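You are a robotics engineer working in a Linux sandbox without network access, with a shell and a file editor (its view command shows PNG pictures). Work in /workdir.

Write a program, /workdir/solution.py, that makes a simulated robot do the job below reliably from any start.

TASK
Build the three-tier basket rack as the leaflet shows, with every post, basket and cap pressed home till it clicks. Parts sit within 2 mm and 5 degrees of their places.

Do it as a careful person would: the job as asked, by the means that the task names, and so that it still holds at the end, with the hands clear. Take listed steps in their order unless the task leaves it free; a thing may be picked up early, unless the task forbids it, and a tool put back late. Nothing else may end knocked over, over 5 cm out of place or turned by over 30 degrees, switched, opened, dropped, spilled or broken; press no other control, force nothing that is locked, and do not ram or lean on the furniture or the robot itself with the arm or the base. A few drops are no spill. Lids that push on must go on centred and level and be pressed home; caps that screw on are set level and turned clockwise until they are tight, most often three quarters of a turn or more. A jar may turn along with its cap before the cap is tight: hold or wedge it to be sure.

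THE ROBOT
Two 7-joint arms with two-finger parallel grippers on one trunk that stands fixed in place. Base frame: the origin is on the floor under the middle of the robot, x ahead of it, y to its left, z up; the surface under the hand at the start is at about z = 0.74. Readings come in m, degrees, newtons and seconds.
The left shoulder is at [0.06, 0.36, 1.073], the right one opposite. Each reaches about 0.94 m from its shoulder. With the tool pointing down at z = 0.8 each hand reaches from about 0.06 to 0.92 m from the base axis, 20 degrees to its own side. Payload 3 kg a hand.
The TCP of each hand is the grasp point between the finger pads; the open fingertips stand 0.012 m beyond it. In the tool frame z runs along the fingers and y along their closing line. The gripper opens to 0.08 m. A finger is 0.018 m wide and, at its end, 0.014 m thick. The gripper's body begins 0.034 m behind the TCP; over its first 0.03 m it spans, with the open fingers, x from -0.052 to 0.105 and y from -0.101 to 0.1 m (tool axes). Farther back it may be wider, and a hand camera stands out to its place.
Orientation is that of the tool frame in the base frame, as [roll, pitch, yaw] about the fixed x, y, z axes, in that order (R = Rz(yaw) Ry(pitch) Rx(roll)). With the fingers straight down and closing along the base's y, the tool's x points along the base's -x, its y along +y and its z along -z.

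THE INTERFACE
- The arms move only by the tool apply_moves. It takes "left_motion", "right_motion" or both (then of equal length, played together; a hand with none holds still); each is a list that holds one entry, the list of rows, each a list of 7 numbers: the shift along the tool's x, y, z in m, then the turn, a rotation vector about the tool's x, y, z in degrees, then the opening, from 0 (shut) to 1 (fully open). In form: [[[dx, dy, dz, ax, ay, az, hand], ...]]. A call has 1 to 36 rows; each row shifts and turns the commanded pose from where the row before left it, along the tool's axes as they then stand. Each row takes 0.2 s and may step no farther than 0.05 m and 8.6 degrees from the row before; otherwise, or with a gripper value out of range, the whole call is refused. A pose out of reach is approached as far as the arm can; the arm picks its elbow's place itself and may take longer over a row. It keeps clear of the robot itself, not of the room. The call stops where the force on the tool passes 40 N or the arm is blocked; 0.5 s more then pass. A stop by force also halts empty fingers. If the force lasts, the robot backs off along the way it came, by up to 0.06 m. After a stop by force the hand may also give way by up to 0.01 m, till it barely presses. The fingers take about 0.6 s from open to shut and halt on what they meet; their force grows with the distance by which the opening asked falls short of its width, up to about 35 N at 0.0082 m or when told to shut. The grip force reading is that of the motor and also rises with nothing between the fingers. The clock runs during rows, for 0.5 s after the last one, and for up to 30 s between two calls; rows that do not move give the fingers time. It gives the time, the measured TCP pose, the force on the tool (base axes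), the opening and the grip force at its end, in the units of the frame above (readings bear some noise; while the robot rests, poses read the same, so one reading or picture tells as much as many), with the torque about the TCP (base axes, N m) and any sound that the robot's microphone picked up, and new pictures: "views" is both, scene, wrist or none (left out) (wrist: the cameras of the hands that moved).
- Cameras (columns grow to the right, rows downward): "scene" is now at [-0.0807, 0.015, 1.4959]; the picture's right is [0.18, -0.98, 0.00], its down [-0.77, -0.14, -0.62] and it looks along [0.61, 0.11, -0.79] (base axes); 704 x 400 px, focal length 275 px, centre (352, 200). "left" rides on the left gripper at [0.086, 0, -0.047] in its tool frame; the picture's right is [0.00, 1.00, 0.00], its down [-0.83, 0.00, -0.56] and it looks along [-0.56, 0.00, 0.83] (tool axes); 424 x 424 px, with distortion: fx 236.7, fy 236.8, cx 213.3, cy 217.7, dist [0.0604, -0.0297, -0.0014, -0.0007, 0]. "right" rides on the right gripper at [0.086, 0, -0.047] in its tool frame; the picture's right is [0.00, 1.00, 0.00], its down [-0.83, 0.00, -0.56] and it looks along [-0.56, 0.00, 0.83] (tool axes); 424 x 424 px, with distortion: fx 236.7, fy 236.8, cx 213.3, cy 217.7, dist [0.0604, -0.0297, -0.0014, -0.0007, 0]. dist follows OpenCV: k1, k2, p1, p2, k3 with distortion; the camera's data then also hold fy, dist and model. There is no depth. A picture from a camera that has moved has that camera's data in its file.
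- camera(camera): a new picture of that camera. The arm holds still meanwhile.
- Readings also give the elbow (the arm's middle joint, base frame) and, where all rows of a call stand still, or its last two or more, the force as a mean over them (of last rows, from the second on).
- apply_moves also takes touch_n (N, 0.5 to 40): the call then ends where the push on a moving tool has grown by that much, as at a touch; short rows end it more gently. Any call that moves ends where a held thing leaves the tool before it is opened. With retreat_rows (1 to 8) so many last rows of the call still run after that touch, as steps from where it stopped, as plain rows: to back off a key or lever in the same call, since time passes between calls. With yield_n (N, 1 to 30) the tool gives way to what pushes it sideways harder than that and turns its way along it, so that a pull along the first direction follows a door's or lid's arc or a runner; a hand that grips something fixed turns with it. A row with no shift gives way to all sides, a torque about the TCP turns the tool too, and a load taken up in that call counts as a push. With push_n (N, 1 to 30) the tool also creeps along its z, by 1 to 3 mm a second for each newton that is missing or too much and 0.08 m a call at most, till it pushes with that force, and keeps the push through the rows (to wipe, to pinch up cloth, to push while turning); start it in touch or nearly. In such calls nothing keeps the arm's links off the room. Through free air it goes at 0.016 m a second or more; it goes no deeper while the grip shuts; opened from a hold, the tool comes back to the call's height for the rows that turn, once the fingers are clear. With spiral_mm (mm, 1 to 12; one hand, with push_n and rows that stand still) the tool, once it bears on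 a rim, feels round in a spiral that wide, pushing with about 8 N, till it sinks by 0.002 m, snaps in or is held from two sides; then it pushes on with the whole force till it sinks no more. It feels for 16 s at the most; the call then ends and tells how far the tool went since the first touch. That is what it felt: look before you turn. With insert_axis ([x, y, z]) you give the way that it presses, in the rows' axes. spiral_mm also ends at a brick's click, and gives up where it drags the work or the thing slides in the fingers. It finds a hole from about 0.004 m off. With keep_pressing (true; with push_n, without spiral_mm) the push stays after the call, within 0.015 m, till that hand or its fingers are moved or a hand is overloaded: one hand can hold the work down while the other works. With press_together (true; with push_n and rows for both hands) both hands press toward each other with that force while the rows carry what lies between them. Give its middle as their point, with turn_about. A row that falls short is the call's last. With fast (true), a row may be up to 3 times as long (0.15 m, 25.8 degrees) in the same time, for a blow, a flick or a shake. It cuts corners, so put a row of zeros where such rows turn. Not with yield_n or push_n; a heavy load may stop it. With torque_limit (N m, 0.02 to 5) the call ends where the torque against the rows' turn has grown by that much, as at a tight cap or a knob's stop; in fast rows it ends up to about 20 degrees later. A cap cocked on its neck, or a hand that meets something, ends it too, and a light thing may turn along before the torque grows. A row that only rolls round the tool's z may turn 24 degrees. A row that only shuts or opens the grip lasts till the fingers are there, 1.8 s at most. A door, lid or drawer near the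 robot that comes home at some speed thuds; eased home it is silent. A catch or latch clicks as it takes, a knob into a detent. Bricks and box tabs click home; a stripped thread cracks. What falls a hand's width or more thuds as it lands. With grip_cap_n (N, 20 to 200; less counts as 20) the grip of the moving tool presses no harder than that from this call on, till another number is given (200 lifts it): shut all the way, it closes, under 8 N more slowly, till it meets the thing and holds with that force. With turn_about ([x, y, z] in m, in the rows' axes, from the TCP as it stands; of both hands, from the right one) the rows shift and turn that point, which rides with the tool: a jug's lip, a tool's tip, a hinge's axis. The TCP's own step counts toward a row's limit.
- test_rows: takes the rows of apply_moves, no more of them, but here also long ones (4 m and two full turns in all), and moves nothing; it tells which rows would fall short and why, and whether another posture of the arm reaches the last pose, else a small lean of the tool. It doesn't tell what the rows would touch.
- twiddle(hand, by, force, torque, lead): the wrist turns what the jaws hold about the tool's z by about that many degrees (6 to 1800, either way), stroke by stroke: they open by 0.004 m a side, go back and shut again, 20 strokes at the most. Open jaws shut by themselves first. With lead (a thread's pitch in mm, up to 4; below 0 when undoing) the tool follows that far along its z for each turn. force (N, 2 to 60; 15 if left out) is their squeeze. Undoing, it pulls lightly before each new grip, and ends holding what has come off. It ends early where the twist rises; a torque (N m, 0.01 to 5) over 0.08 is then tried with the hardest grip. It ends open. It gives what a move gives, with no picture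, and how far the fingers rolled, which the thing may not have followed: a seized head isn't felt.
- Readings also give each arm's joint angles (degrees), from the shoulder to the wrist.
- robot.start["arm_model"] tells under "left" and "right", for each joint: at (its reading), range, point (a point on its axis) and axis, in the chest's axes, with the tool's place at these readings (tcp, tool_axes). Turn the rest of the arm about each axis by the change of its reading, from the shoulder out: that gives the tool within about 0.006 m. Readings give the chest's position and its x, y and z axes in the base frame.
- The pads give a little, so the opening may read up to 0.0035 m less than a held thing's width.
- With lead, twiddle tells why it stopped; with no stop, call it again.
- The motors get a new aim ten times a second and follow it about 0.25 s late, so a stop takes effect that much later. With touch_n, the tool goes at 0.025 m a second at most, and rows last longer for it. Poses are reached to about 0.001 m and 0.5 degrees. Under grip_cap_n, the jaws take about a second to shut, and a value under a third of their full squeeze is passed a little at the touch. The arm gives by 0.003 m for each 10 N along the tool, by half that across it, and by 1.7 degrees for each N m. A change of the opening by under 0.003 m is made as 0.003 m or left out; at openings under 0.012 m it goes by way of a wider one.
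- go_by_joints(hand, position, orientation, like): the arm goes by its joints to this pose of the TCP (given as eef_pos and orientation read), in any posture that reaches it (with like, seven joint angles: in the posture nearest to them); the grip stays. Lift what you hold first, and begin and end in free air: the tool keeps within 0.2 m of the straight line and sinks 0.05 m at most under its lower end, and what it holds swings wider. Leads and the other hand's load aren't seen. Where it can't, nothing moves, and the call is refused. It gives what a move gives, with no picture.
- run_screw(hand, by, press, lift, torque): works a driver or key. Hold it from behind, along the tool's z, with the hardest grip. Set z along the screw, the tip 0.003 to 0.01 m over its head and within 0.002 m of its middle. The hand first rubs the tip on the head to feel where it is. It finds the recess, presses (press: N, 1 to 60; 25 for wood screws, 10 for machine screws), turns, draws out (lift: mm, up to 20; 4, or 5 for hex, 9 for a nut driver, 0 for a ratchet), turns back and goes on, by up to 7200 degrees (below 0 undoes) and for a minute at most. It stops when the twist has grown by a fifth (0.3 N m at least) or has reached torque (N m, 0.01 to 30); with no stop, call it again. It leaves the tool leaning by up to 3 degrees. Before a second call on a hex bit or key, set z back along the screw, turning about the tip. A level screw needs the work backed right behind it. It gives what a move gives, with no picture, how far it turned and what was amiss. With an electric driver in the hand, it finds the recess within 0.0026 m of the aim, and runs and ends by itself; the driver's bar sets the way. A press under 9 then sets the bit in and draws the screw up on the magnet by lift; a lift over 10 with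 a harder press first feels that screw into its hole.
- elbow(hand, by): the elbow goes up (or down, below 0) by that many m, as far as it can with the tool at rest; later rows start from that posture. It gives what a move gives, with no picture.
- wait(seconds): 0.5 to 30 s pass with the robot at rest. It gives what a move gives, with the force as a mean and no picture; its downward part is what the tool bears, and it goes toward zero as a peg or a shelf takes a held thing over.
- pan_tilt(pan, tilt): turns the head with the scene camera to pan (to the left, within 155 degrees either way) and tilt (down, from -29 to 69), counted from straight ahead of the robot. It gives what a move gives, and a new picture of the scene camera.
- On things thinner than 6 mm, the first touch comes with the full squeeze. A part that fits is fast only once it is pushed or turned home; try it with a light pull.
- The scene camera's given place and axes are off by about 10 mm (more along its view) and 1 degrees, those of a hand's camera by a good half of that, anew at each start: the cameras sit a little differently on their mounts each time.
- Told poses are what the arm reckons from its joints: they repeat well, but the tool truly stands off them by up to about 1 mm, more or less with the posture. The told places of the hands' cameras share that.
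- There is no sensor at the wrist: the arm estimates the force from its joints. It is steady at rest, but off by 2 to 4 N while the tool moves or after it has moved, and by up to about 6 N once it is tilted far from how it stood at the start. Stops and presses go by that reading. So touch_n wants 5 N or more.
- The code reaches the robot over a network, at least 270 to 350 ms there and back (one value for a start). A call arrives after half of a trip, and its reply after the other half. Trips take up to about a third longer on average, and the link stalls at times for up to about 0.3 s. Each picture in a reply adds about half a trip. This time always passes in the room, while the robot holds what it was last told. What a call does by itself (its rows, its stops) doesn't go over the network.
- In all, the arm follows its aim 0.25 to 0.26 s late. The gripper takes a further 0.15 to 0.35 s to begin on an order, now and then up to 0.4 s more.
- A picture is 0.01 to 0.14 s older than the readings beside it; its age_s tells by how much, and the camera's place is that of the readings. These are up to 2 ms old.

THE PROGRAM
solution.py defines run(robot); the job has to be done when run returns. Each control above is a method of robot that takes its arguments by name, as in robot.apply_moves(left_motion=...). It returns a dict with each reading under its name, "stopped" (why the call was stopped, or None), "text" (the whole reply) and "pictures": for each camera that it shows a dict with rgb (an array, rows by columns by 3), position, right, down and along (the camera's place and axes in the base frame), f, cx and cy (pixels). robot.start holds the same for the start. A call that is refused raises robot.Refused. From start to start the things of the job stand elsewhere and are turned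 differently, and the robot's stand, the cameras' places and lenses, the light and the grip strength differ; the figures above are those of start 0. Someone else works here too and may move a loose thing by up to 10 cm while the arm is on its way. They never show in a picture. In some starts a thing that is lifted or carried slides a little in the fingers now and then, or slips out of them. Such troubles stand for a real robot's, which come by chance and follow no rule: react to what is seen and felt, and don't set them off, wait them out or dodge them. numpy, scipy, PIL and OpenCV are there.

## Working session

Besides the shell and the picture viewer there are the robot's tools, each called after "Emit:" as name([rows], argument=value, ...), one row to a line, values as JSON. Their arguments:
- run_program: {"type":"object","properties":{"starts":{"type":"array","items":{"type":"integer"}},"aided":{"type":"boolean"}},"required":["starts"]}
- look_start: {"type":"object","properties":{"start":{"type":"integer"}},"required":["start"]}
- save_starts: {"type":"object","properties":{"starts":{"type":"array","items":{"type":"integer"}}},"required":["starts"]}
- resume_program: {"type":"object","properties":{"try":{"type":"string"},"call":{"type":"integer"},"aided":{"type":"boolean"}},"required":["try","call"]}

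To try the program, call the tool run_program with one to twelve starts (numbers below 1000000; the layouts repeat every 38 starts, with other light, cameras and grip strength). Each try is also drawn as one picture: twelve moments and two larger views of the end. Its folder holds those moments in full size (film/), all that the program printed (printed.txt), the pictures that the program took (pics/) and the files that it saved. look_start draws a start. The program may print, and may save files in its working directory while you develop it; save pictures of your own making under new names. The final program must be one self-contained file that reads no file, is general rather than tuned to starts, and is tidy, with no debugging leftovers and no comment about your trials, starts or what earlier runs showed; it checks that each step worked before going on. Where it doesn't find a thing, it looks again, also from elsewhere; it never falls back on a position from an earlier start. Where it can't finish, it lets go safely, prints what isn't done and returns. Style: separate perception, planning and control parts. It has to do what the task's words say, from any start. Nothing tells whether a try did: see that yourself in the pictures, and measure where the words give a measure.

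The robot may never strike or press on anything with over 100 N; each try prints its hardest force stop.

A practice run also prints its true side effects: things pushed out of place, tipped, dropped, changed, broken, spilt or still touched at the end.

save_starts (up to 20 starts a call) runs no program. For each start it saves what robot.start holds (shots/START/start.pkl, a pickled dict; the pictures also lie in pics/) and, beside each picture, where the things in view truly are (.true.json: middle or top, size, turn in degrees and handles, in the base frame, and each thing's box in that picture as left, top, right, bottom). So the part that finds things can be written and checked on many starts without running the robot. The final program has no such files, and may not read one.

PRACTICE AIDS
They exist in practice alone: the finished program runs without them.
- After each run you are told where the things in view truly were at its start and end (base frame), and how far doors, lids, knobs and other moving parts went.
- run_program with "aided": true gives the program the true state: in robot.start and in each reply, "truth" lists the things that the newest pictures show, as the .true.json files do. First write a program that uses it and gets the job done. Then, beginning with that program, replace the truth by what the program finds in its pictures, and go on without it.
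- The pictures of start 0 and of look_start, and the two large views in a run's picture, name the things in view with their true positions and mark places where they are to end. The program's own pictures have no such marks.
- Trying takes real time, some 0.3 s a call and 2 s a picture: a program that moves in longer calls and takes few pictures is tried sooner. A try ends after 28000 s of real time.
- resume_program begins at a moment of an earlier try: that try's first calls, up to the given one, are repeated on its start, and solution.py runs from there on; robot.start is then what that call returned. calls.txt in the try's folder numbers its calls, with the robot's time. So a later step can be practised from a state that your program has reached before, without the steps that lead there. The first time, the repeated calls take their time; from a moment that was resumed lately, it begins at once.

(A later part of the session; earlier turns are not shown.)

```bash
cd /workdir/dev; cat src/13_survey.py src/30_arm.py
```

```text
# ======================================================================================
# Perception: the whole table
# ======================================================================================

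MAP_LOW, MAP_HIGH, MAP_STEP = np.array([0.15, -0.78]), np.array([1.11, 0.84]), 0.003


def agreement(views, images, z, masks=None):
    """A map, at height z, of what the views' images agree on, and of how well it is seen."""
    grid = plane_grid(MAP_LOW, MAP_HIGH, MAP_STEP, z)
    values, weights = [], []
    for view, image, mask in zip(views, images, masks or [view.clear for view in views]):
        pixels = view.project(grid)
        steepness = unit(view.position - grid)[..., 2]
        weights.append((sample_pixels(mask, pixels) > 0.99) * ramp(steepness, 0.45, 0.85))
        values.append(sample_pixels(image, pixels))
    values, weights = np.array(values), np.array(weights)
    total = weights.sum(0) + 1e-6
    mean = (values * weights).sum(0) / total
    spread = np.sqrt(((values - mean) ** 2 * weights).sum(0) / total)
    return (mean - 0.5 * spread).astype(np.float32), total.astype(np.float32)


def map_point(cell, z):
    return np.r_[MAP_LOW + np.asarray(cell) * MAP_STEP, z]


def map_values(image, points):
    cells = (np.asarray(points)[..., :2] - MAP_LOW) / MAP_STEP
    return sample_pixels(image.astype(np.float32), cells[..., ::-1])


def moved(image, shift):
    """A map moved by a shift in metres."""
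    matrix = np.array([[1, 0, shift[1] / MAP_STEP], [0, 1, shift[0] / MAP_STEP]])
    return cv2.warpAffine(image.astype(np.float32), matrix, image.shape[::-1])


def narrow_features(view, image):
    """What is left of a grey mask without broad areas and without the fringe of blue things."""
    cold = cv2.dilate((blur(view.warmth, 0.8) < -0.11).astype(np.uint8), np.ones((5, 5)))
    broad = cv2.morphologyEx(np.maximum(blur(view.grey, 1.0), cold), cv2.MORPH_OPEN,
                             cv2.getStructuringElement(cv2.MORPH_ELLIPSE, (27, 27)))
    return blur(np.maximum(image - cv2.dilate(broad, np.ones((3, 3))), 0) * (1 - cold), 1.2)


def find_lines(score, length, threshold):
    """Straight bars of a map that stand out from what is beside them: (score, cell, yaw)."""
    yaws, responses = np.arange(0, 180, 4), []
    ridge = blur(score, 0.7) - blur(score, 6)
    for yaw in np.radians(yaws):
        along = np.array([moved(ridge, (step * np.cos(yaw), step * np.sin(yaw)))
                          for step in np.linspace(-length / 2, length / 2, 9)])
        responses.append(along.mean(0) - 0.5 * along.std(0))
    best, turn = np.max(responses, 0), np.argmax(responses, 0)
    return [(best[tuple(cell)], cell, yaws[turn[tuple(cell)]])
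            for cell in peaks(best, int(length / MAP_STEP), threshold)]


def pale_patches(view, z):
    """A mask of what is pale and about as broad as a small part, if it lies at the height z."""
    def opened(image, width):
        radius = int(np.clip(0.42 * width * view.focal[0] / (view.position[2] - z), 1, 50))
        return cv2.morphologyEx(image, cv2.MORPH_OPEN, cv2.getStructuringElement(cv2.MORPH_ELLIPSE, (2 * radius + 1,) * 2))

    pale = opened(blur(view.pale, 0.6), 0.009)
    return pale - opened(pale, 0.075)


def masks_without(views, parts):
    bodies = [body for part in parts for body in part.bodies()]
    return [view.clear * (1 - cv2.dilate(view.silhouette(*bodies), np.ones((5, 5)))) for view in views]


def find_spots(views, world):
    """Where pale things lie that are not known parts, the surest first."""
    grid = plane_grid(MAP_LOW, MAP_HIGH, MAP_STEP, world.table)
    grid[..., 2] = world.ground(grid)
    middles = grid + 0.012 * UP
    known = [part for part in world.loose + world.rack_parts() if part.kind not in COLOURS]
    seen = np.array([(view.sample(mask, middles) > 0.99) & (unit(view.position - middles)[..., 2] > 0.55)
                     for view, mask in zip(views, masks_without(views, known))])
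    votes = -np.sort(-(seen * [view.sample(pale_patches(view, world.table), middles) for view in views]), axis=0)
    better_half = np.maximum((seen.sum(0) + 1) // 2, 2)
    score = blur(np.take_along_axis(votes.cumsum(0), better_half[None] - 1, 0)[0] / better_half, 1.0)
    log('   spots', [round(float(score[tuple(c)]), 2) for c in peaks(score, 11, 0.3) if world.within_bounds(grid[tuple(c)])])  #DBG
    return [spot for spot in grid[tuple(peaks(score, 11, 0.42).T)] if world.within_bounds(spot)]


class Survey:
    """What pictures from high above show on the table."""

    def __init__(self, views, table):
        self.views, self.table = views, table
        self.masks = [view.clear for view in views]
        self.wood, _ = agreement(views, [view.wood for view in views], table)
        self.on_table = blur((self.wood > 0.4).astype(np.float32), 0.015 / MAP_STEP) > 0.3
        self.grey = [narrow_features(view, view.grey) for view in views]
        self.pale = [narrow_features(view, view.pale) for view in views]

    def layer(self, images, z):
        score, seen = agreement(self.views, images, z, self.masks)
        return score * ramp(seen, 0.3, 1.5) * self.on_table

    def set_aside(self, parts):
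        """Leaves known parts out of the searches that follow."""
        self.masks = masks_without(self.views, parts)

    def post_map(self):
        base = self.table + BOARD_HEIGHT
        layers = [self.layer(self.grey, base + height) for height in (0.025, 0.045, 0.065, 0.084)]
        above = self.layer(self.grey, base + 0.125)
        return (np.mean(layers, 0) + np.min(layers, 0)) / 2 - 0.5 * np.maximum(above, 0)

    def boards(self):
        """The two boards, each known by its row of posts and the divider in front of it."""
        posts = blur(self.post_map(), 1.0)
        plates = blur(self.layer(self.grey, self.table + BOARD_HEIGHT + 0.03), 1.0)
        marks = [(posts, point) for point in BOARD_POSTS] + \
                [(plates * 0.3, (0, y, 0)) for y in np.linspace(-0.045, 0.045, 5)]
        yaws = np.arange(-30, 31, 1.5)
        scores = np.array([sum(moved(image, -transform(level_frame((0, 0, 0), yaw), point))
                               for image, point in marks) for yaw in yaws])
        return [level_frame(map_point(cell, self.table + BOARD_HEIGHT), yaws[scores[:, cell[0], cell[1]].argmax()])
                for cell in peaks(scores.max(0), int(0.6 / MAP_STEP), 1.2)[:2]]

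    def standing_posts(self):
        score = self.post_map()
        fits = [best_shift(self.views, 'post', frame(map_point(cell, self.table + BOARD_HEIGHT)), 0.004, 0.002, 0.025)
                for cell in peaks(score, 17, 0.25)]
        log('   posts', [round(float(fit[0]), 2) for fit in fits])  #DBG
        return [pose for quality, pose in fits if quality > 0.46]

    def standing_dividers(self):
        score = self.layer(self.pale, self.table + BOARD_HEIGHT + DIVIDER_SHOULDER - 0.005)
        return [level_frame(map_point(cell, self.table), yaw) for _, cell, yaw in find_lines(score, 0.1, 0.1)]

    def front_edge(self, y):
        """The x at which the table begins, around this y."""
        column = int((y - MAP_LOW[1]) / MAP_STEP)
        woody = np.median(self.wood[:, max(column - 50, 0):column + 50], axis=1) > 0.6
        return MAP_LOW[0] + MAP_STEP * np.argmax(ndimage.binary_opening(woody, np.ones(8)))

    def scenery(self, nearest_x, baskets):
        """Points that fill the broad white and blue things at the back: the leaflet and the like."""
        points = [np.zeros((0, 3))]
        for images, height in (([view.pale for view in self.views], 0.3),
                               ([view.coloured('blue').astype(np.float32) for view in self.views], 0.11)):
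            score, _ = agreement(self.views, images, self.table, masks_without(self.views, baskets))
            solid = ndimage.binary_opening(blur(score, 2) > 0.5, np.ones((9, 9)))
            border = np.argwhere(solid & ~ndimage.binary_erosion(solid))[::4] * MAP_STEP + MAP_LOW
            points += [np.column_stack([border, np.full(len(border), z)])[border[:, 0] > nearest_x]
                       for z in self.table + np.arange(height, 0, -0.025)]
        return np.vstack(points)


def rough_basket(views, colour, table):
    found = [item for view in views for item in basket_outlines(view, colour, table + FOOT_HEIGHT)]
    return max(found, key=lambda item: item[0])[1] if found else None


def read_table(views, world):
    """Renews all that the world knows about the things beside the rack."""
    if world.tiers:
        top = rough_basket(views, COLOURS[world.tiers - 1], world.floor_height() - FOOT_HEIGHT)
        if top is not None and not is_near(turned_like(top, world.rack), world.rack, 0.018, 6):
            world.rack = turned_like(top, world.rack)
    survey = Survey(views, world.table)
    survey.set_aside(world.rack_parts())
    baskets = [Part(colour, rough_basket(views, colour, world.table)) for colour in COLOURS[world.tiers:]]
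    world.loose = [basket for basket in baskets if basket.pose is not None]
    if not world.boards:
        world.boards = survey.boards()
        if len(world.boards) < 2:
            world.boards = []
            return
        world.front_edge = survey.front_edge(world.middle[1])
        world.scenery = survey.scenery(world.middle[0] + 0.25, world.loose)
        grid = plane_grid(MAP_LOW, MAP_HIGH, MAP_STEP, world.table)
        world.bare = np.any([survey.wood > 0.5] + [footprint_distance(basket.pose, grid) < 0.04
                                                   for basket in world.loose], 0)

    def standing(kind, poses):
        parts = [Part(kind, at_height(pose, world.ground(pose[:3, 3]))) for pose in poses]
        doubted = np.array([part.middle for part in world.doubted if part.kind == kind]).reshape(-1, 3)
        return [part for part in parts if world.within_bounds(part.middle)
                and np.linalg.norm(doubted - part.middle, axis=1).min(initial=1.0) > 0.015
                ][:world.left_to_do().count(kind)]

    world.loose += standing('post', survey.standing_posts()) + standing('divider', survey.standing_dividers())
    world.spots = find_spots(views, world)


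def refine_baskets(world, views, spot):
    """Makes the poses of the loose baskets near a spot exact, as far as the views show them."""
    for basket, view in itertools.product(world.loose, views):
        if basket.kind in COLOURS and not basket.inspected and footprint_distance(basket.pose, spot) < 0.1:
            sighting = sight_basket(view, basket.kind, basket.pose)
            if sighting and is_near(sighting.pose, basket.pose, 0.025, 10):
                log('   refined', basket.kind, fmt(basket.pose), fmt(sighting.pose))  #DBG
                basket.pose, basket.inspected = sighting.pose, True


def sight_spot(world, views, spot):
    """The part that views from close by show at a spot, or None."""
    surfaces = {round(float(world.ground(spot, margin)), 4) for margin in (0.02, -0.02)}
    fits = [(*(fit_cap(views, spot, surfaces) if kind == 'cap' else fit_fallen(views, kind, spot, surfaces)), kind)
            for kind in world.missing()]
    quality, pose, kind = max(fits, key=lambda fit: fit[0])
    part = Part(kind, pose, inspected=True)
    return part if quality > 0.95 and not world.known_at(part.middle) else None


def sight_loose(part, view):
    """The exact pose of a loose part from a view close to it, or None."""
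    if part.kind in COLOURS:
        close = view.tool[2, 3] < part.pose[2, 3] + 0.06
        sighting = search_basket(view, part.kind, part.pose, faith=CLOSE_FAITH * close)
        return sighting and sighting.pose
    if part.kind == 'post' and tilt_of(part.pose) < 2.5:
        return sight_post([view], part.pose)
    if part.kind == 'divider' and tilt_of(part.pose) < 15:
        return follow_divider(view, part.pose) if part.inspected else sight_divider([view], part.pose)
    return follow(view, part.kind, part.pose)


def sight_rack(world, view, faith=8):
    """The pose of the rack's top basket as the view shows it, or None."""
    guess = at_height(world.rack, world.floor_height())
    sighting = search_basket(view, COLOURS[world.tiers - 1], guess, True, faith)
    return sighting.pose if sighting and abs(sighting.pose[2, 3] - guess[2, 3]) < 0.01 else None


def at_known_height(view, pose, z):
    """A pose that was seen in the view, moved along the view's axis, where it is least sure."""
    along = view.camera[:3, 2]
    return shifted(pose, along * (z - pose[2, 3]) / along[2])


def sight_load(view, load):
    """The pose of a held part in the tool frame, or None."""
    if load.kind in COLOURS:
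        sighting = sight_basket(view, load.kind, view.tool @ load.pose, faith=CLOSE_FAITH)
        return sighting and inverse(view.tool) @ sighting.pose
    return sight_held(view, load.kind, load.pose)


# ======================================================================================
# Control: one arm
# ======================================================================================

class Trouble(Exception):
    """A step did not work out as planned."""


class Missing(Trouble):
    """A thing is not where it was thought to be, so the table has to be looked at again."""


class Arm:
    """Turns target poses into rows, and keeps track of the pose that was last commanded."""

    MAX_ROWS = 36

    def __init__(self, robot, name):
        self.robot, self.name, self.side = robot, name, SIDES[name]
        self.mount = np.zeros(6)
        self.load = None                                # the held part, posed in the tool frame
        self.held_gap = 0.0
        self.taken_at = None                            # the tool's pose when it gripped that part
        self.clicks = 0
        self.read(robot.start)
        self.aim = self.pose.copy()
        self.opening = min(self.gap, FULL_GAP)

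    def read(self, reply):
        self.pose = frame(reply[self.name + '_eef_pos'])
        angles = reply[self.name + '_orientation']
        self.pose[:3, :3] = Rotation.from_euler('xyz', angles, degrees=True).as_matrix()
        self.gap = reply[self.name + '_finger_gap']
        self.joints, self.elbow = reply[self.name + '_joint angles'], reply[self.name + '_elbow']
        self.stopped = reply['stopped']
        self.clicks += 'snap' in str(reply.get('heard'))
        global CLOCK; CLOCK = reply['clock']  #DBG
        self.force = reply[self.name + '_ft_force']  #DBG
        if reply.get('heard'): log('   heard', reply['heard'])  #DBG
        if self.stopped and 'as much as was asked' not in self.stopped: log('   STOP', self.stopped, fmt(self.pose), self.gap)  #DBG
        extra = [l for l in reply['text'].split('\n') if l and not l.startswith(('clock', 'left', 'right', 'chest', 'head', 'stopped', 'heard', 'truth'))]  #DBG
        if extra and reply['clock'] > 0: log('   TEXT', str(extra)[:300])  #DBG

    def look(self):
        return View(self.robot.camera(camera=self.name)['pictures'][self.name], self)

    def send(self, poses, **options):
        """Plays one row for each pose. False if the robot stopped it."""
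        rows = []
        for before, after in zip([self.aim, *poses], poses):
            move = inverse(before) @ after
            rotvec = Rotation.from_matrix(move[:3, :3]).as_rotvec(degrees=True)
            rows.append([*move[:3, 3], *rotvec, self.opening / FULL_GAP])
        for part in np.array_split(np.array(rows), -(-len(rows) // self.MAX_ROWS)):
            self.read(self.robot.apply_moves(**{self.name + '_motion': [part.tolist()]}, **options))
            if self.stopped:
                break
        self.aim = (self.pose if self.stopped else poses[-1]).copy()
        if self.load and self.gap < self.held_gap - min(0.008, 0.6 * self.held_gap):
            kind, self.load = self.load.kind, None
            raise Missing(f'the {name_of(kind)} slipped out of the fingers')
        return not self.stopped

    def move(self, *goals, step=0.042, pivot=(0, 0, 0)):
        """Goes through the goals in free air; a long way is gone in stages, with an eye on the elbow."""
        poses = [pose for start, goal in zip([self.aim, *goals], goals)
                 for pose in tool_path(self.name, start, goal, step, pivot=pivot)]
        far = len(poses) > 8 or difference(self.aim, poses[-1])[0] > 0.075
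        while poses:
            stages = -(-len(poses) // (3 if self.awkward() else 11)) if far else 1
            count = -(-len(poses) // stages)
            rows, poses = poses[:count], poses[count:]
            arrived = self.send(rows + rows[-1:])
            if far:
                self.raise_elbow()
            if not arrived:
                raise Trouble(f'the {self.name} arm met something on its way')
        distance, angle = difference(self.aim, self.pose)
        if distance > 0.002 or angle > 1: log('   off', round(distance * 1e3, 1), round(angle, 1), fmt(self.aim), self.joints)  #DBG
        if distance > 0.001 or angle > 0.6:
            self.aim = self.pose.copy()
        if distance > 0.008 or angle > 4:
            raise Trouble(f'the {self.name} arm fell short of its goal')

    def twist(self):
        """How far the upper arm is turned about itself."""
        return abs(self.joints[2])

    def awkward(self):
        """Whether the arm is in a posture from which the elbow may swing out fast."""
        return self.twist() > 45 or elbow_swing(self.name, self.pose, self.elbow) > 0.055

    def raise_elbow(self):
        """Brings back an elbow that has swung aside, where it could meet the wall."""
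        for _ in range(3):
            swing = elbow_swing(self.name, self.pose, self.elbow)
            if -0.12 < swing < 0.05 or stretch(self.name, self.pose) < 0.26:
                return
            self.read(self.robot.elbow(hand=self.name, by=0.2))
            log('   elbow', self.name, round(swing, 2), '->', round(elbow_swing(self.name, self.pose, self.elbow), 2), np.round(self.joints[:3]))  #DBG
            if abs(elbow_swing(self.name, self.pose, self.elbow) - swing) < 0.01:
                return

    def untwist(self):
        """Takes up the easy posture again if the upper arm has turned over."""
        if self.twist() > 70:
            log('   untwist', self.name, self.joints)  #DBG
            angles = Rotation.from_matrix(self.aim[:3, :3]).as_euler('xyz', degrees=True)
            with contextlib.suppress(self.robot.Refused):
                self.read(self.robot.go_by_joints(hand=self.name, position=self.aim[:3, 3].tolist(),
                                                  orientation=angles.tolist(), like=easy_joints(self.name, self.aim)))
            self.aim = self.pose.copy()

    def approach(self, goal, pivot=(0, 0, 0)):
        """Comes down onto the goal, making up on the way for what the arm trails its aim by."""
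        self.move(shifted(goal, 0.008 * UP), step=0.02, pivot=pivot)
        self.aim = self.pose.copy()
        self.move(goal, step=0.004, pivot=pivot)

    def feel(self, goal, force, step=0.0015):
        """Goes straight to the goal until the push has grown by the force. True at such a touch."""
        start = self.aim
        if self.send(tool_path(self.name, start, goal, step), touch_n=force):
            return False
        way = unit(goal[:3, 3] - start[:3, 3])
        self.aim = shifted(start, way * (way @ (self.pose[:3, 3] - start[:3, 3])))
        return True

    def push_down(self, depth, force, step=0.0015):
        return self.feel(shifted(self.aim, -depth * UP), force, step)

    def press_till_click(self, depth, forces):
        """Pushes down with one force after the other. True once a click was heard."""
        clicks = self.clicks
        for force in forces:
            if self.clicks == clicks:
                self.push_down(depth, force, step=0.002)
                log('   press', force, fmt(self.pose), self.gap)  #DBG
        return self.clicks > clicks

    def rise(self, height, step=0.02):
        self.move(shifted(self.aim, height * UP), step=step)

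    def circle(self, radius, sink=0.001):
        """Rubs lightly round a widening spiral, so that a held part can drop into its seat."""
        centre = shifted(self.aim, -sink * UP)
        self.send([shifted(centre, radius * min(1, 1.2 * u) * np.array([np.cos(a), np.sin(a), 0]))
                   for u, a in zip(np.linspace(0, 1, 31), np.linspace(0, 6 * np.pi, 31))] + [centre])

    def rock_down(self, z, force):
        """Lowers a held plate to the height z, turning it to and fro so that it finds its way."""
        start, rows = self.aim, np.arange(max(6, int((self.aim[2, 3] - z) / 0.0005)))[::-1]
        if not self.send([at_height(start, z + 0.0005 * row) @ frame(rotvec=np.radians(2) * np.sin(row * np.pi / 3) * UP)
                          for row in rows], touch_n=force):
            self.send([at_height(start, self.aim[2, 3])])

    def wait(self, seconds):
        self.read(self.robot.wait(seconds=seconds))

    def set_opening(self, opening):
        self.opening = opening
        self.send([self.aim] * 3)

    def grip(self, part, width):
        """Shuts the fingers on a part of this width. True if they hold it."""
        self.set_opening(0.0)
        log('   grip', part.kind, self.gap, self.force)  #DBG
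        if not max(width - 0.005, 0.0003) < self.gap < width + 0.004:
            return False
        self.load, self.held_gap = Part(part.kind, inverse(self.pose) @ part.pose), self.gap
        self.taken_at = self.pose.copy()
        return True

    def release(self):
        """Opens the fingers, and returns the part that they held."""
        part, self.load = Part(self.load.kind, self.pose @ self.load.pose), None
        self.set_opening(self.held_gap + 0.018)
        return part
```

```bash
cd /workdir/dev; cat src/12_parts.py src/20_reach.py src/21_room.py
```

```text
# ======================================================================================
# Perception: posts, caps and dividers from close by
# ======================================================================================

def outline(view, kind, pose, lowest=-1.0):
    """Visible points of a part's silhouette in its own frame, and their normals in the picture.

    Points below the height `lowest` on the part are left out, as a holder may hide them.
    """
    hulls = []
    for body in BODIES[kind]:
        pixels = view.project(transform(pose, body))
        order = cv2.convexHull(pixels.astype(np.float32), returnPoints=False).ravel()
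        sides = np.roll(pixels[order], -1, 0) - pixels[order]
        hulls.append((body[order], pixels[order], sides, unit(sides[:, ::-1] * [1, -1] + 1e-9)))
    anchors, normals = [], []
    for number, (corners, pixels, sides, outward) in enumerate(hulls):
        along = np.r_[0, np.cumsum(np.linalg.norm(sides, axis=1))]
        places = np.interp(np.linspace(0, along[-1], int(np.clip(along[-1] / 2, 8, 150)), endpoint=False),
                           along, np.arange(len(along)))
        side, part = places.astype(int), (places % 1)[:, None]
        points = corners[side] * (1 - part) + np.roll(corners, -1, 0)[side] * part
        beside = view.project(transform(pose, points)) + 1.5 * outward[side]
        _, others, _, walls = hulls[1 - number]
        free = ((beside[:, None] - others) * walls).sum(2).max(1) > 0
        free &= (points[:, 2] >= lowest) & (sample_pixels(view.clear, beside) > 0.99)
        anchors.append(points[free])
        normals.append(outward[side][free])
    return np.vstack(anchors), np.vstack(normals)


def contrast(views, kind, pose, shifts=((0, 0, 0),), lowest=-1.0, depths=None):
    """How much greyer the silhouette is inside than outside, for each shift of the part."""
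    scores, depths = [], depths or ((0.8, 1.6) if kind == 'divider' else (1.5, 3.0))
    for view in views:
        anchors, normals = outline(view, kind, pose, lowest)
        if len(anchors) > 10:
            pixels = view.project(transform(pose, anchors) + np.asarray(shifts)[:, None])
            scores.append(np.mean([sample_pixels(view.grey, pixels - depth * normals)
                                   - sample_pixels(view.grey, pixels + (depth + 0.5) * normals)
                                   for depth in depths], axis=(0, 2)))
    return np.mean(scores, 0) if scores else np.zeros(len(shifts))


def best_shift(views, kind, pose, reach, step, lowest=-1.0):
    """The level shift of the pose that suits the pictures best, as (contrast, pose)."""
    shifts = plane_grid((-reach, -reach), (reach, reach), step).reshape(-1, 3)
    scores = contrast(views, kind, pose, shifts, lowest)
    return scores.max(), shifted(pose, shifts[scores.argmax()])


def change_across(view, pixels, step):
    """How much the colour differs between a step before and a step beyond each pixel."""
    return np.linalg.norm(sample_pixels(view.colour, pixels + step) - sample_pixels(view.colour, pixels - step), axis=-1)


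def end_of_grey(view, pixels, normals):
    """How surely grey ends at these pixels: the sign of a part that rests on wood."""
    return np.maximum(sample_pixels(view.grey, pixels - 2 * normals) - sample_pixels(view.grey, pixels + 2 * normals), 0)


def end_of_smooth(view, pixels, normals):
    """How surely a smooth area ends at these pixels: the sign of a part against any background."""
    inside = change_across(view, pixels - 3.2 * normals, 0.7 * normals)
    return ramp(change_across(view, pixels, normals) - 1.5 * inside, 0, 0.12)


def nearest_edges(view, pixels, normals, reach, sign):
    """Along each normal, the pixel of the sharpest edge that shows the sign, and how sure it is."""
    steps = np.arange(-reach, reach + 0.1, 0.5)
    lines = pixels[:, None] + steps[:, None] * normals[:, None]
    shown = sign(view, lines, normals[:, None])
    strength = (change_across(view, lines, 0.5 * normals[:, None]) * shown).astype(float) ** 4 + 1e-20
    peak = strength.argmax(1)
    strength *= np.abs(np.arange(len(steps)) - peak[:, None]) <= 3
    offsets = strength @ steps / strength.sum(1)
    return pixels + offsets[:, None] * normals, ramp(shown[np.arange(len(peak)), peak], 0.1, 0.5)


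def fit_outline(views, kind, prior, doubts, start=None, hinge=None, lowest=-1.0, reaches=(4, 3, 2),
                sign=end_of_grey):
    """Draws a part's silhouette onto the edges in the pictures.

    `doubts` are the prior's standard deviations: three shifts, and three turns in degrees, in the
    frame `hinge` (the part's middle if left out). Returns the pose and the share of it that fits.
    """
    hinge = prior @ frame(MIDDLES[kind]) if hinge is None else hinge
    scale = np.r_[doubts[:3], np.radians(doubts[3:])]

    def place(values):
        return hinge @ frame(*np.split(values[:6] * scale, 2)) @ inverse(hinge) @ prior

    offset = inverse(hinge) @ (prior if start is None else start) @ inverse(prior) @ hinge
    values = np.r_[np.r_[offset[:3, 3], Rotation.from_matrix(offset[:3, :3]).as_rotvec()] / scale, 0]
    for reach in reaches:
        pose, matches = place(values), []
        for view in views:
            anchors, normals = outline(view, kind, pose, lowest)
            if len(anchors) > 10:
                edges, sure = nearest_edges(view, view.project(transform(pose, anchors)), normals, reach, sign)
                matches.append((view, anchors, normals, edges, sure))
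        if not matches:
            return pose, 0.0

        def misses(values):
            return np.concatenate([((view.project(transform(place(values), anchors)) - edges)
                                    * normals).sum(1) + 0.5 * values[6]
                                   for view, anchors, normals, edges, _ in matches])

        sure = np.concatenate([match[4] for match in matches])
        miss = misses(values)
        slopes = np.column_stack([misses(values + 0.01 * step) - miss for step in np.eye(7)]) / 0.01
        change = np.zeros(7)
        for _ in range(6):
            weighted = slopes.T * (0.7 * sure / (1 + ((miss + slopes @ change) / (0.25 * reach)) ** 2))
            change = -np.linalg.solve(weighted @ slopes + np.eye(7), weighted @ miss + values)
        values = values + change
    return place(values), float(np.mean((np.abs(misses(values)) < 1.0) * (sure > 0.3)))


def sight_post(views, guess):
    """The exact pose of a post that stands near the guess, or None."""
    score, start = best_shift(views, 'post', guess, 0.016, 0.001, lowest=0.025)
    for sign, enough in ((end_of_grey, 0.55), (end_of_smooth, 0.44)):
        pose, share = fit_outline(views, 'post', start, (0.003, 0.003, 0.0003, 0.7, 0.7, 0.01), lowest=0.025, sign=sign)
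        if score > 0.25 and share > enough:
            return pose
    return None


def sight_divider(views, guess):
    """The exact pose of a divider that stands near the guess, or None."""
    _, pose = max((best_shift(views, 'divider', guess @ frame(rotvec=np.radians(turn) * UP),
                              0.012, 0.0015, lowest=0.018) for turn in range(-6, 7, 3)),
                  key=lambda item: item[0])
    pose, share = fit_outline(views, 'divider', pose, (0.003, 0.003, 0.0005, 2, 0.5, 3), lowest=0.018)
    return pose if share > 0.45 else None


def resting_axes():
    """The directions that the axis of a cap at rest can have."""
    tilts, turns = np.radians([69, 90, 134]), np.radians(np.arange(0, 360, 20))
    return [UP, -UP] + [np.array([np.sin(t) * np.cos(a), np.sin(t) * np.sin(a), np.cos(t)])
                        for t in tilts for a in turns]


def centred(kind, middle, axis):
    return axis_frame(middle, axis) @ frame(-MIDDLES[kind])


def end_for_end(post):
    return post @ frame(POST_LENGTH * UP, (np.pi, 0, 0))


def fit_cap(views, spot, surfaces):
    """The best fit of a cap that rests on one of the surfaces near the spot: (quality, pose)."""
    level, tilted = [], []
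    for surface in surfaces:
        upright = frame(np.r_[spot[:2], surface])
        middle = transform(best_shift(views, 'cap', upright, 0.018, 0.0015)[1], MIDDLES['cap'])
        for kind, axis in [('cap in ring', UP)] + [('cap', axis) for axis in resting_axes()]:
            choice = (*best_shift(views, kind, centred(kind, middle, axis), 0.004, 0.001), kind)
            (level if abs(axis[2]) > 0.99 else tilted).append(choice)
    fits = []
    for _, pose, kind in level + sorted(tilted, key=lambda choice: -choice[0])[:5]:
        turn = 1.5 if abs(pose[2, 2]) > 0.99 else 5
        pose, share = fit_outline(views, kind, pose, (0.001, 0.001, 0.001, turn, turn, 0.01), reaches=(3, 2))
        fits.append((share + contrast(views, kind, pose)[0] + 0.13 * (tilt_of(pose) < 15), pose))
    log('   cap fits', [(round(float(q), 2), round(tilt_of(p)), round(float(p[2, 3]), 4)) for q, p in fits])  #DBG
    return max(fits, key=lambda fit: fit[0])


def fallen_poses(kind, spot):
    """The ways in which a dropped post or divider can come to rest with its middle over a spot."""
    if kind == 'post':
        tilts, turns, half_thickness = (90, 78, 102, 65, 115), range(0, 180, 6), POST_RADIUS
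    else:
        tilts, turns, half_thickness = (90,), range(0, 360, 6), 0.001
    lying = [level_frame(spot + half_thickness * UP, turn) @ frame(rotvec=(np.radians(tilt), 0, 0))
             for tilt in tilts for turn in turns]
    return [shifted(pose @ frame(-MIDDLES[kind]), abs(pose[2, 2]) * MIDDLES[kind]) for pose in lying] + \
        [frame(spot)] * (kind == 'post')


def fit_fallen(views, kind, spot, surfaces):
    """The best fit of a dropped post or divider that covers the spot: (quality, pose)."""
    choices = []
    for surface in surfaces:
        for pose in fallen_poses(kind, np.r_[spot[:2], surface]):
            shifts = (spot - transform(pose, POINTS[kind])) * [1, 1, 0]
            scores = contrast(views, kind, pose, shifts, depths=(6,))
            choices.append((scores.max(), shifted(pose, shifts[scores.argmax()])))
    starts = [pose for _, pose in sorted(choices, key=lambda choice: -choice[0])[:4]]
    if kind == 'post':
        starts += [end_for_end(pose) for pose in starts if tilt_of(pose) > 45]
    doubts = (0.004, 0.004, 0.004, 5, 5, 0.01 if kind == 'post' else 5)
    fits = [fit_outline(views, kind, pose, doubts, reaches=(8, 5, 3, 2, 2)) for pose in starts]
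    fits = [(share + contrast(views, kind, pose)[0], pose) for pose, share in fits]
    log('   fallen fits', kind, [(round(float(q), 2), round(tilt_of(p)), round(np.degrees(np.arctan2(p[1, 2], p[0, 2])))) for q, p in fits])  #DBG
    return max(fits, key=lambda fit: fit[0])


def follow(view, kind, pose):
    """The pose of a resting part after a small shift, or None if it is no longer there."""
    _, start = best_shift([view], kind, pose, 0.006, 0.001)
    pose, share = fit_outline([view], kind, start, (0.001, 0.001, 0.0004, 1, 1, 0.01), reaches=(3, 2))
    log('   follow', round(share, 2), fmt(pose))  #DBG
    return pose if share > 0.4 else None


def move_grid(**reaches):
    """All moves (three shifts, three turns in degrees) within (reach, step) on the named axes."""
    ranges = [reaches.get(axis, (0, 1)) for axis in ('x', 'y', 'z', 'roll', 'pitch', 'yaw')]
    return np.array(list(itertools.product(*(np.arange(-reach, reach + step / 2, step) for reach, step in ranges))))


def best_move(view, kind, pose, hinge, moves, doubts):
    """Of small moves in the frame `hinge`, the pose with the clearest outline."""
    anchors, normals = outline(view, kind, pose)
    if len(anchors) < 10:
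        return pose
    turns = Rotation.from_rotvec(moves[:, 3:], degrees=True).as_matrix()
    points = transform(inverse(hinge) @ pose, anchors) @ turns.transpose(0, 2, 1) + moves[:, None, :3]
    pixels = view.project(transform(hinge, points))
    telling = (pixels * normals).sum(2).std(0) + 1e-6
    clearness = end_of_smooth(view, pixels, normals) @ telling / telling.sum()
    best = moves[np.argmax(clearness - 0.015 * np.log1p(((moves / doubts) ** 2).sum(1)))]
    return hinge @ frame(best[:3], np.radians(best[3:])) @ inverse(hinge) @ pose


def follow_divider(view, pose):
    """The pose of a divider that is seen edge on, after a small shift across it, or None."""
    doubts = np.array([0.0001, 0.001, 0.0001, 0.3, 0.05, 1])
    start = best_move(view, 'divider', pose, pose @ frame(MIDDLES['divider']),
                      move_grid(y=(0.006, 0.0005), yaw=(3, 0.5)), doubts)
    pose, share = fit_outline([view], 'divider', start, doubts, lowest=0.018, reaches=(2, 2), sign=end_of_smooth)
    log('   follow', round(share, 2), fmt(pose))  #DBG
    return pose if share > 0.5 else None


def post_slide(view, held):
    """How far a post that hangs in the fingers has slid down, by the dark bore in its top."""
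    shifts = move_grid(y=(0.004, 0.0005), z=(0.013, 0.0005))[:, :3] + 0.007 * UP
    bore = transform(held, rings([(0.0072, POST_LENGTH + 0.0007)], 32))
    pixels = view.project(transform(view.tool, bore + shifts[:, None]))
    outward = unit(pixels - pixels.mean(1, keepdims=True))
    light = np.log(view.light + 10)
    edge = sample_pixels(light, pixels + 1.2 * outward) - sample_pixels(light, pixels - 2 * outward)
    scores = np.clip(edge, -0.3, 0.3).mean(1)
    return shifts[scores.argmax(), 2] if scores.max() > 0.17 else 0.0


def cap_slide(view, held, hinge):
    """How far a cap has slid toward the fingertips, by its outline."""
    moves = move_grid(x=(0.003, 0.001), y=(0.004, 0.0005), z=(0.006, 0.001)) + [0, 0, 0.004, 0, 0, 0]
    pose = best_move(view, 'cap', view.tool @ held, hinge, moves, np.array([0.0005, 0.002, 0.002, 1, 1, 1]))
    return (inverse(view.tool) @ pose - held)[2, 3]


def sight_held(view, kind, held):
    """A post's, cap's or divider's pose in the tool frame, starting from the expected one, or None.

    One picture hardly shows how deep the part hangs, so that is kept unless it has clearly slid.
    """
    hinge = view.tool @ frame((0, 0, 0.003))
    if kind == 'divider':
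        doubts = np.array([0.0001, 0.0012, 0.0001, 0.5, 0.05, 0.4])
        searches = [move_grid(y=(0.003, 0.0004), roll=(1.5, 0.3)), move_grid(y=(0.001, 0.00025), yaw=(1.5, 0.3))]
    else:
        slide = cap_slide(view, held, hinge) if kind == 'cap' else post_slide(view, held) * (held[2, 2] < -0.9)
        log('   slide', round(slide * 1e3, 1))  #DBG
        held = shifted(held, slide * UP) if slide > 0.0027 else held
        doubts = np.array([0.001, 0.0012, 0.0001, 0.5, 0.8, 0.01])
        across = move_grid(y=(0.0048, 0.0004), roll=(1.5, 0.3))
        searches = [across, move_grid(x=(0.005, 0.0005), pitch=(10, 0.5)), across]
    expected = pose = view.tool @ held
    for moves in searches:
        pose = best_move(view, kind, pose, hinge, moves, doubts)
    prior = pose if difference(expected, pose)[0] > 0.004 else expected
    pose, share = fit_outline([view], kind, prior, doubts, pose, hinge, reaches=(2, 2, 1.5), sign=end_of_smooth)
    log('   held', round(share, 2), fmt(held), '->', fmt(inverse(view.tool) @ pose))  #DBG
    return inverse(view.tool) @ pose if share > 0.4 else None


# ======================================================================================
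# Planning
# ======================================================================================

SHORTEST_STRETCH, LONGEST_STRETCH = 0.185, 0.705
EASY_STRETCH = 0.23             # nearer to the shoulder than this, the elbow has to swing aside
WORK_WIDTH = 0.55               # the hands stay this near the middle between the boards
HOVER = 0.07                    # how far short of a grasp the last look is taken
PEEK_HEIGHT = 0.05              # at this height over its home a basket's floor clears the posts
CARRY_HEIGHT = 0.065            # the least height of a carried part over the table
CLIMB = 0.06                    # the most that a route rises in each of its steps
MOST_ACROSS = 0.23              # how far past the middle an arm may work
CAP_ROOM = 0.09                 # a cap nearer than this to the rack is hard to pick up
SHIFT_HEIGHT = 0.035            # how high a basket is lifted to be moved out of the way
SHIFT_COST = 8
FAR_AWAY = np.array([5.0, 0, 0])
SETTING_LEANS = (-20, 42)       # how far the tool can lean with its fingers at the table

# Where the tool's point is put: below a post's top, and above the other parts' own frames.
POST_GRIP, CAP_GRIP, STEM_GRIP, DIVIDER_GRIP, RIM_GRIP = 0.012, 0.0235, 0.004, 0.040, 0.0425
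WIDTHS = {'post': 0.0162, 'cap': 0.0205, 'stem': 0.0132, 'divider': 0.0015, 'rim': 0.014}
STANDARD_HOLDS = {kind: inverse(tool_pose(height * UP)) for kind, height in
                  (('post', POST_LENGTH - POST_GRIP), ('cap', CAP_GRIP), ('divider', DIVIDER_GRIP))}


def wrist_middle(arm, pose):
    """The tool yaw at which the wrist's last joint is in the middle of its range."""
    x, y = pose[:2, 3] - SHOULDERS[arm][:2]
    return np.degrees(np.arctan2(y, x)) - 45 * SIDES[arm]


def wrist_angles(arm, pose):
    """Yaw, lean and roll, with the yaw counted the way round that the wrist can turn."""
    angles = tool_angles(pose)
    middle = wrist_middle(arm, pose) if np.hypot(*angles[1:]) < 60 else 0.0
    angles[0] = middle + wrap(angles[0] - middle)
    return angles


def stretch(arm, pose):
    """The distance from the shoulder to the wrist."""
    along = pose[:3, 2]
    wrist = pose[:3, 3] - 0.207 * along - SHOULDERS[arm]
    return np.linalg.norm(wrist - 0.088 * unit(wrist - along * (wrist @ along)))


def elbow_swing(arm, pose, elbow):
    """How far the elbow stands outward of the upright plane through shoulder and wrist."""
    wrist = transform(pose, (0, 0, -0.207)) - SHOULDERS[arm]
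    return SIDES[arm] * unit(np.cross(UP, wrist)) @ (elbow - SHOULDERS[arm])


def reach_margin(arm, pose):
    """How much farther the arm could go at this pose; negative where it cannot get there."""
    distance = stretch(arm, pose)
    spare_turn = 150 - abs(wrap(tool_angles(pose)[0] - wrist_middle(arm, pose)))
    return min(LONGEST_STRETCH - distance, distance - SHORTEST_STRETCH, spare_turn * 0.003)


def within_reach(arm, pose, *reached):
    """The pose, moved level toward or away from the shoulder as far as the arm demands.

    The arm is taken to manage whatever stretch it has at the poses in `reached`.
    """
    known = [stretch(arm, other) for other in reached]
    shortest, longest = min([EASY_STRETCH, *known]) - 0.002, max([LONGEST_STRETCH, *known]) + 0.002
    for _ in range(4):
        distance = stretch(arm, pose)
        excess = distance - np.clip(distance, shortest, longest)
        pose = shifted(pose, excess * unit((SHOULDERS[arm] - pose[:3, 3]) * [1, 1, 0]))
    return pose


def hand_boxes(opening):
    """The hand as boxes in the tool frame, (low, high); the two finger ends come first."""
    half = opening / 2
    return np.array([((-0.009, half, -0.012), (0.009, half + 0.014, FINGERTIP)),
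                     ((-0.009, -half - 0.014, -0.012), (0.009, -half, FINGERTIP)),
                     ((-0.011, half + 0.004, -0.034), (0.011, half + 0.026, -0.014)),
                     ((-0.011, -half - 0.026, -0.034), (0.011, -half - 0.004, -0.014)),
                     ((-0.035, -0.102, -0.11), (0.035, 0.102, -0.034)),
                     ((-0.052, -0.05, -0.11), (0.105, 0.05, -0.034)),
                     ((-0.06, -0.06, -0.26), (0.06, 0.06, -0.11))])


def box_distance(boxes, tool, points, ample=0.03):
    """The least distance between the points and boxes that ride on the tool; negative inside."""
    local = tool[:3, :3].T @ (points - tool[:3, 3]).T
    low, high = boxes.transpose(1, 2, 0)[..., None]
    local = local[:, ((local > low.min(1) - ample) & (local < high.max(1) + ample)).all(0)]
    beyond = np.maximum(low - local[:, None], local[:, None] - high)
    distance = np.sqrt((np.maximum(beyond, 0) ** 2).sum(0)) + np.minimum(beyond.max(0), 0)
    return distance.min(initial=ample)


def clearance(arm, tool, opening, points, load=None):
    """The room left around the hand, its load and the forearm."""
    boxes = hand_boxes(opening)
    if load is not None:
        boxes = np.vstack([boxes, [[load.points().min(0), load.points().max(0)]]])
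    wrist = transform(tool, (0, 0, -0.207))
    toward_elbow = unit(unit(SHOULDERS[arm] - wrist) + 0.2 * UP)
    forearm = wrist + np.outer((0.088, 0.17, 0.25), toward_elbow)
    high = points[points[:, 2] > wrist[2] - 0.12]
    return min(box_distance(boxes, tool, points),
               np.linalg.norm(high[:, None] - forearm, axis=2).min(initial=1.0) - 0.07)


def height_over_ground(world, tool, boxes):
    corners = transform(tool, np.vstack([box(low, high) for low, high in boxes]))
    return (corners[:, 2] - world.ground(corners, 0.003)).min()


def pose_cost(world, arm, tool, opening, points, least_room=0.003):
    """How cramped and strained the arm is at a pose; infinite where it cannot be."""
    reach = reach_margin(arm, tool)
    aside = transform(tool, [(0, 0, 0), (0, 0, -0.2)])[:, 1] - world.middle[1]
    if reach < 0 or np.abs(aside).max() > WORK_WIDTH \
            or height_over_ground(world, tool, hand_boxes(opening)[2:]) < 0.003:
        return np.inf
    room = clearance(arm, tool, opening, points)
    if room < least_room:
        return np.inf
    across = max(0.0, -SIDES[arm] * aside[0])
    folded = stretch(arm, shifted(tool, 0.03 * UP)) < EASY_STRETCH
    return (2 * (1 - ramp(room, 0, 0.02)) ** 2 + 2 * (room < 0.003) + 1 - ramp(reach, 0, 0.05) + 16 * folded
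            + 3 * across + (np.inf if across > MOST_ACROSS else 10 * max(0.0, across - 0.15)))


def tool_path(arm, start, goal, step=0.042, turn=7.5, pivot=(0, 0, 0)):
    """Evenly spaced poses up to the goal, along which the pivot goes straight."""
    ends = [wrist_angles(arm, pose) for pose in (start, goal)]
    points = [transform(pose, pivot) for pose in (start, goal)]
    sweep = np.linalg.norm(ends[1] - ends[0])
    length = np.linalg.norm(points[1] - points[0]) + np.radians(sweep) * np.linalg.norm(pivot)
    count = max(1, int(np.ceil(length / step)), int(np.ceil(sweep / turn)))
    poses = [tool_pose(points[0] + u * (points[1] - points[0]), *(ends[0] + u * (ends[1] - ends[0])))
             @ frame(-np.asarray(pivot)) for u in np.arange(1, count + 1) / count]
    return [within_reach(arm, pose, start, goal) for pose in poses]


def plan_route(world, arm, start, goal, opening, load, pivot):
    """Waypoints that pass over everything on the way. A load is carried no higher than need be."""
    points = world.obstacles() if world.boards else np.zeros((0, 3))
    track = [start, *tool_path(arm, start, goal, 0.04, 7.5, pivot)]

    def raised(pose, z):
        return within_reach(arm, at_height(pose, z), pose, start, goal)

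    def free_height(pose):
        z = world.table + CARRY_HEIGHT + load.points()[:, 2].max() if load else \
            max(pose[2, 3], world.table + (0.135 if world.boards else 0.22))
        while z < world.table + 0.42 and clearance(arm, raised(pose, z), opening, points, load) < 0.025:
            z += 0.015
        return z

    heights = ndimage.maximum_filter([free_height(pose) for pose in track], 3)
    heights[[0, -1]] = np.maximum(heights[[0, -1]], (start[2, 3], goal[2, 3]))
    steps = np.arange(len(track))
    heights = (heights - CLIMB * np.abs(steps[:, None] - steps)).max(1)
    waypoints = [start, *map(raised, track, heights), goal]
    return [pose for before, pose in zip(waypoints, waypoints[1:])
            if not np.allclose(before, pose, atol=1e-5)] or [goal]
```

```bash
cd /workdir/dev; cat data.py | head -120; ls /workdir/runs/035_start2; grep -n "no room" -B14 /workdir/runs/035_start2/log.txt | head -40
```

```text
import sys,pickle,json,glob,os,time
sys.path.insert(0,'/workdir/dev')
from sol import *
from PIL import Image
np.set_printoptions(precision=4,suppress=True,linewidth=170)
class FakeArm:
    def __init__(s,name): s.name=name; s.mount=np.zeros(6); s.side=SIDES[name]; s.load=None
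CT=frame((.086,0,-.047),Rotation.from_matrix(np.column_stack([[0,1,0],[-0.8261,0,-0.5635],[-0.5635,0,0.8261]])).as_rotvec())
def picview(f,arm,gap=.08):
    d=json.load(open(f[:-4]+'.json')); d['rgb']=np.array(Image.open(f).convert('RGB'))
    told=frame(d['position'],Rotation.from_matrix(np.column_stack([d['right'],d['down'],d['along']])).as_rotvec())
    arm.pose=told@inverse(CT); arm.gap=gap; v=View(d,arm); v.file=f; return v
def truth(s): return json.load(open(f'/workdir/shots/{s%38}/pics/000_scene.true.json'))['things']
STARTS=[6,11,23,4,7,13,16,22,28,31,34]
def load(s,calibrated=True):
    arms={n:FakeArm(n) for n in SIDES}; out=[]
    if calibrated and os.path.exists(f'/tmp/mount{s}.pkl'):
        m=pickle.load(open(f'/tmp/mount{s}.pkl','rb'))
        for n in arms: arms[n].mount=m[n]
    d=glob.glob(f'/workdir/runs/01[78]_start{s}')[0]
    files=sorted(f for f in glob.glob(d+'/pics/*.png') if 'scene' not in f)
    if os.path.exists(d+'/views.pkl'): tags=[x[0] for x in pickle.load(open(d+'/views.pkl','rb'))]
    else: tags=[l.split()[2] for l in open(d+'/printed.txt') if l.startswith('SHOT')]
    for f,t in zip(files,['start']*2+tags):
        v=picview(f,arms['left' if 'left' in f else 'right']); v.tag=t; out.append(v)
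    return arms,out
def true_basket(s,c):
    t=[t for t in truth(s) if t['name'].endswith(c+' basket')][0]
    return level_frame((*t['centre'][:2],.751),t['yaw']),t['tilt']
def show(ims,path='/tmp/m1.png',cols=4):
    ims=[np.clip(i,0,255).astype(np.uint8) for i in ims]; ims=[np.dstack([i]*3) if i.ndim==2 else i for i in ims]
    h=max(i.shape[0] for i in ims); w=max(i.shape[1] for i in ims)
    ims=[np.pad(i,((0,h-i.shape[0]),(0,w-i.shape[1]),(0,0))) for i in ims]
    while len(ims)%cols: ims.append(np.zeros_like(ims[0]))
    Image.fromarray(np.vstack([np.hstack(ims[i:i+cols]) for i in range(0,len(ims),cols)])).save(path)
def unplain(x):
    if isinstance(x,list): return [unplain(i) for i in x]
    if isinstance(x,tuple) and len(x)==2 and isinstance(x[0],str) and x[0] in('World','Part'): return {'World':World,'Part':Part}[x[0]](**{k:unplain(v) for k,v in x[1].items() if k!='site'})
    return x
class Event:
    def __init__(s,run,files,clock,tag,views,data):
        s.run,s.files,s.clock,s.tag,s.raw=run,files,clock,tag,views; s.__dict__.update({k:unplain(v) for k,v in data.items()})
    @property
    def views(s):
        out=[]
        for n,name,mount,tool,gap in s.raw:
            a=FakeArm(name); a.mount=mount; a.pose=tool; a.gap=gap; a.load=s.tag=='load' or None; f=s.files[n]
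            d=json.load(open(f[:-4]+'.json')); d['rgb']=np.array(Image.open(f).convert('RGB')); v=View(d,a); v.file=f; out.append(v)
        return out
def events(run,tag=None):
    d='/workdir/runs/'+run; files=sorted((f for f in glob.glob(d+'/pics/*.png') if 'scene' not in f),key=lambda f:(int(os.path.basename(f).split('_')[0]),f)); f=open(d+'/events.pkl','rb'); out=[]
    while True:
        try: e=pickle.load(f)
        except EOFError: return out
        if tag in(None,e[1]): out.append(Event(run,files,*e))
def overlay(v,kind,pose,scale=2,crop=None,colour=(255,0,0)):
    im=cv2.resize(v.rgb.astype(np.uint8),None,fx=scale,fy=scale,interpolation=cv2.INTER_CUBIC)
    if pose is not None:
        pts=np.vstack([HOLES,SOCKETS]) if kind in COLOURS else outline(v,kind,pose)[0]
        for p in v.project(transform(pose,pts)) if len(pts) else []: cv2.circle(im,tuple(np.round((p+.5)*scale-.5).astype(int)),1 if kind in COLOURS or scale>2 else 0,colour,-1)
        if crop:
            c=np.clip(np.round(v.project(transform(pose,MIDDLES.get(kind,np.zeros(3))))).astype(int),crop,424-crop); im=im[(c[1]-crop)*scale:(c[1]+crop)*scale,(c[0]-crop)*scale:(c[0]+crop)*scale]
    return im
def ring_overlay(im,v,rack,scale):
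    for s in SOCKETS:
        for p in v.project(transform(rack,rings([(.0078,0)],24)+s)): cv2.circle(im,tuple(np.round((p+.5)*scale-.5).astype(int)),0 if scale<4 else 1,(0,255,0),-1)
    return im
def top_down(w,part=None,tools=(),extra=(),centre=None,half=.26,px=400,title=''):
    c=(part.middle if centre is None else np.asarray(centre))[:2]; im=np.full((px,px,3),235,np.uint8); k=px/2/half
    P=lambda p:(int(px/2-(p[1]-c[1])*k),int(px/2-(p[0]-c[0])*k))
    cv2.line(im,P((w.front_edge,-2)),P((w.front_edge,2)),(0,0,0),1)
    for b in w.boards: cv2.fillConvexPoly(im,cv2.convexHull(np.array([P(p) for p in transform(b,np.pad(box(BOARD_LOW,BOARD_HIGH),((0,0),(0,1))))])),(220,190,140))
    pts=w.obstacles([part]); 
    for p in pts[np.argsort(pts[:,2])]: h=np.clip((p[2]-w.table)/.16,0,1); cv2.circle(im,P(p),2,(int(120*(1-h)),int(200*(1-h)),int(120+135*h)),-1)
    for e in extra:
        for p in e: cv2.circle(im,P(p),1,(200,0,200),-1)
    if part:
        for p in part.points(): cv2.circle(im,P(p),2,(255,0,0),-1)
    for t,o in tools:
        for lo,hi in hand_boxes(o)[:6]: cv2.polylines(im,[cv2.convexHull(np.array([P(p) for p in transform(t,box(lo,hi))]))],True,(0,0,0),1)
    cv2.putText(im,title,(4,14),0,.45,(0,0,0),1); return im
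def cases():
    return [(r,c,unplain(w),i) for r,c,w,i in pickle.load(open('/workdir/dev/cases.pkl','rb'))]
calls.txt
events.pkl
film
film.png
log.txt
pics
printed.txt
solution.py
125-  504    held 0.92 (0.0 0.0 76.8 | 180.0 -0.2 180.0) -> (-0.8 -0.3 76.8 | 179.3 -0.5 -180.0)
126-  504    rack (587.8 64.8 749.8 | 0.0 0.0 90.5)
127-  509    poke (0.5 0.1 11.8 | 0.0 0.2 0.3) [0.2, 0.2, 1.4]
128-  513    poke (-0.7 -0.3 11.8 | 0.0 0.2 -0.2) [-0.4, -0.2, 1.0]
129-  519    poke (0.8 0.6 1.2 | -0.3 -0.4 0.3) [0.2, -0.8, 1.1]
130-  521    heard snap
131-  521    press 20 (524.1 169.2 858.6 | 179.7 1.1 160.5) 0.0162
132-  525 pick post (507.6 404.0 758.0 | -89.8 1.0 69.8)
133-  525    grasp left set down 19.25 [-20.   0.   8.] 0.146
134-  531    follow 0.92 (508.4 403.9 757.4 | -89.6 1.0 69.8)
135-  531    locate post (507.6 404.0 758.0 | -89.8 1.0 69.8) -> (508.4 403.9 757.4 | -89.6 1.0 69.8)
136-  538    grip post 0.0155 [0.4, 0.5, 1.0]
137-  540    slide -0.0
138-  540    held 0.78 (-67.6 0.0 9.8 | 180.0 89.5 180.0) -> (-68.1 0.8 9.4 | -174.2 89.8 -174.2)
139:  540 TROUBLE there is no room to put the post down
```

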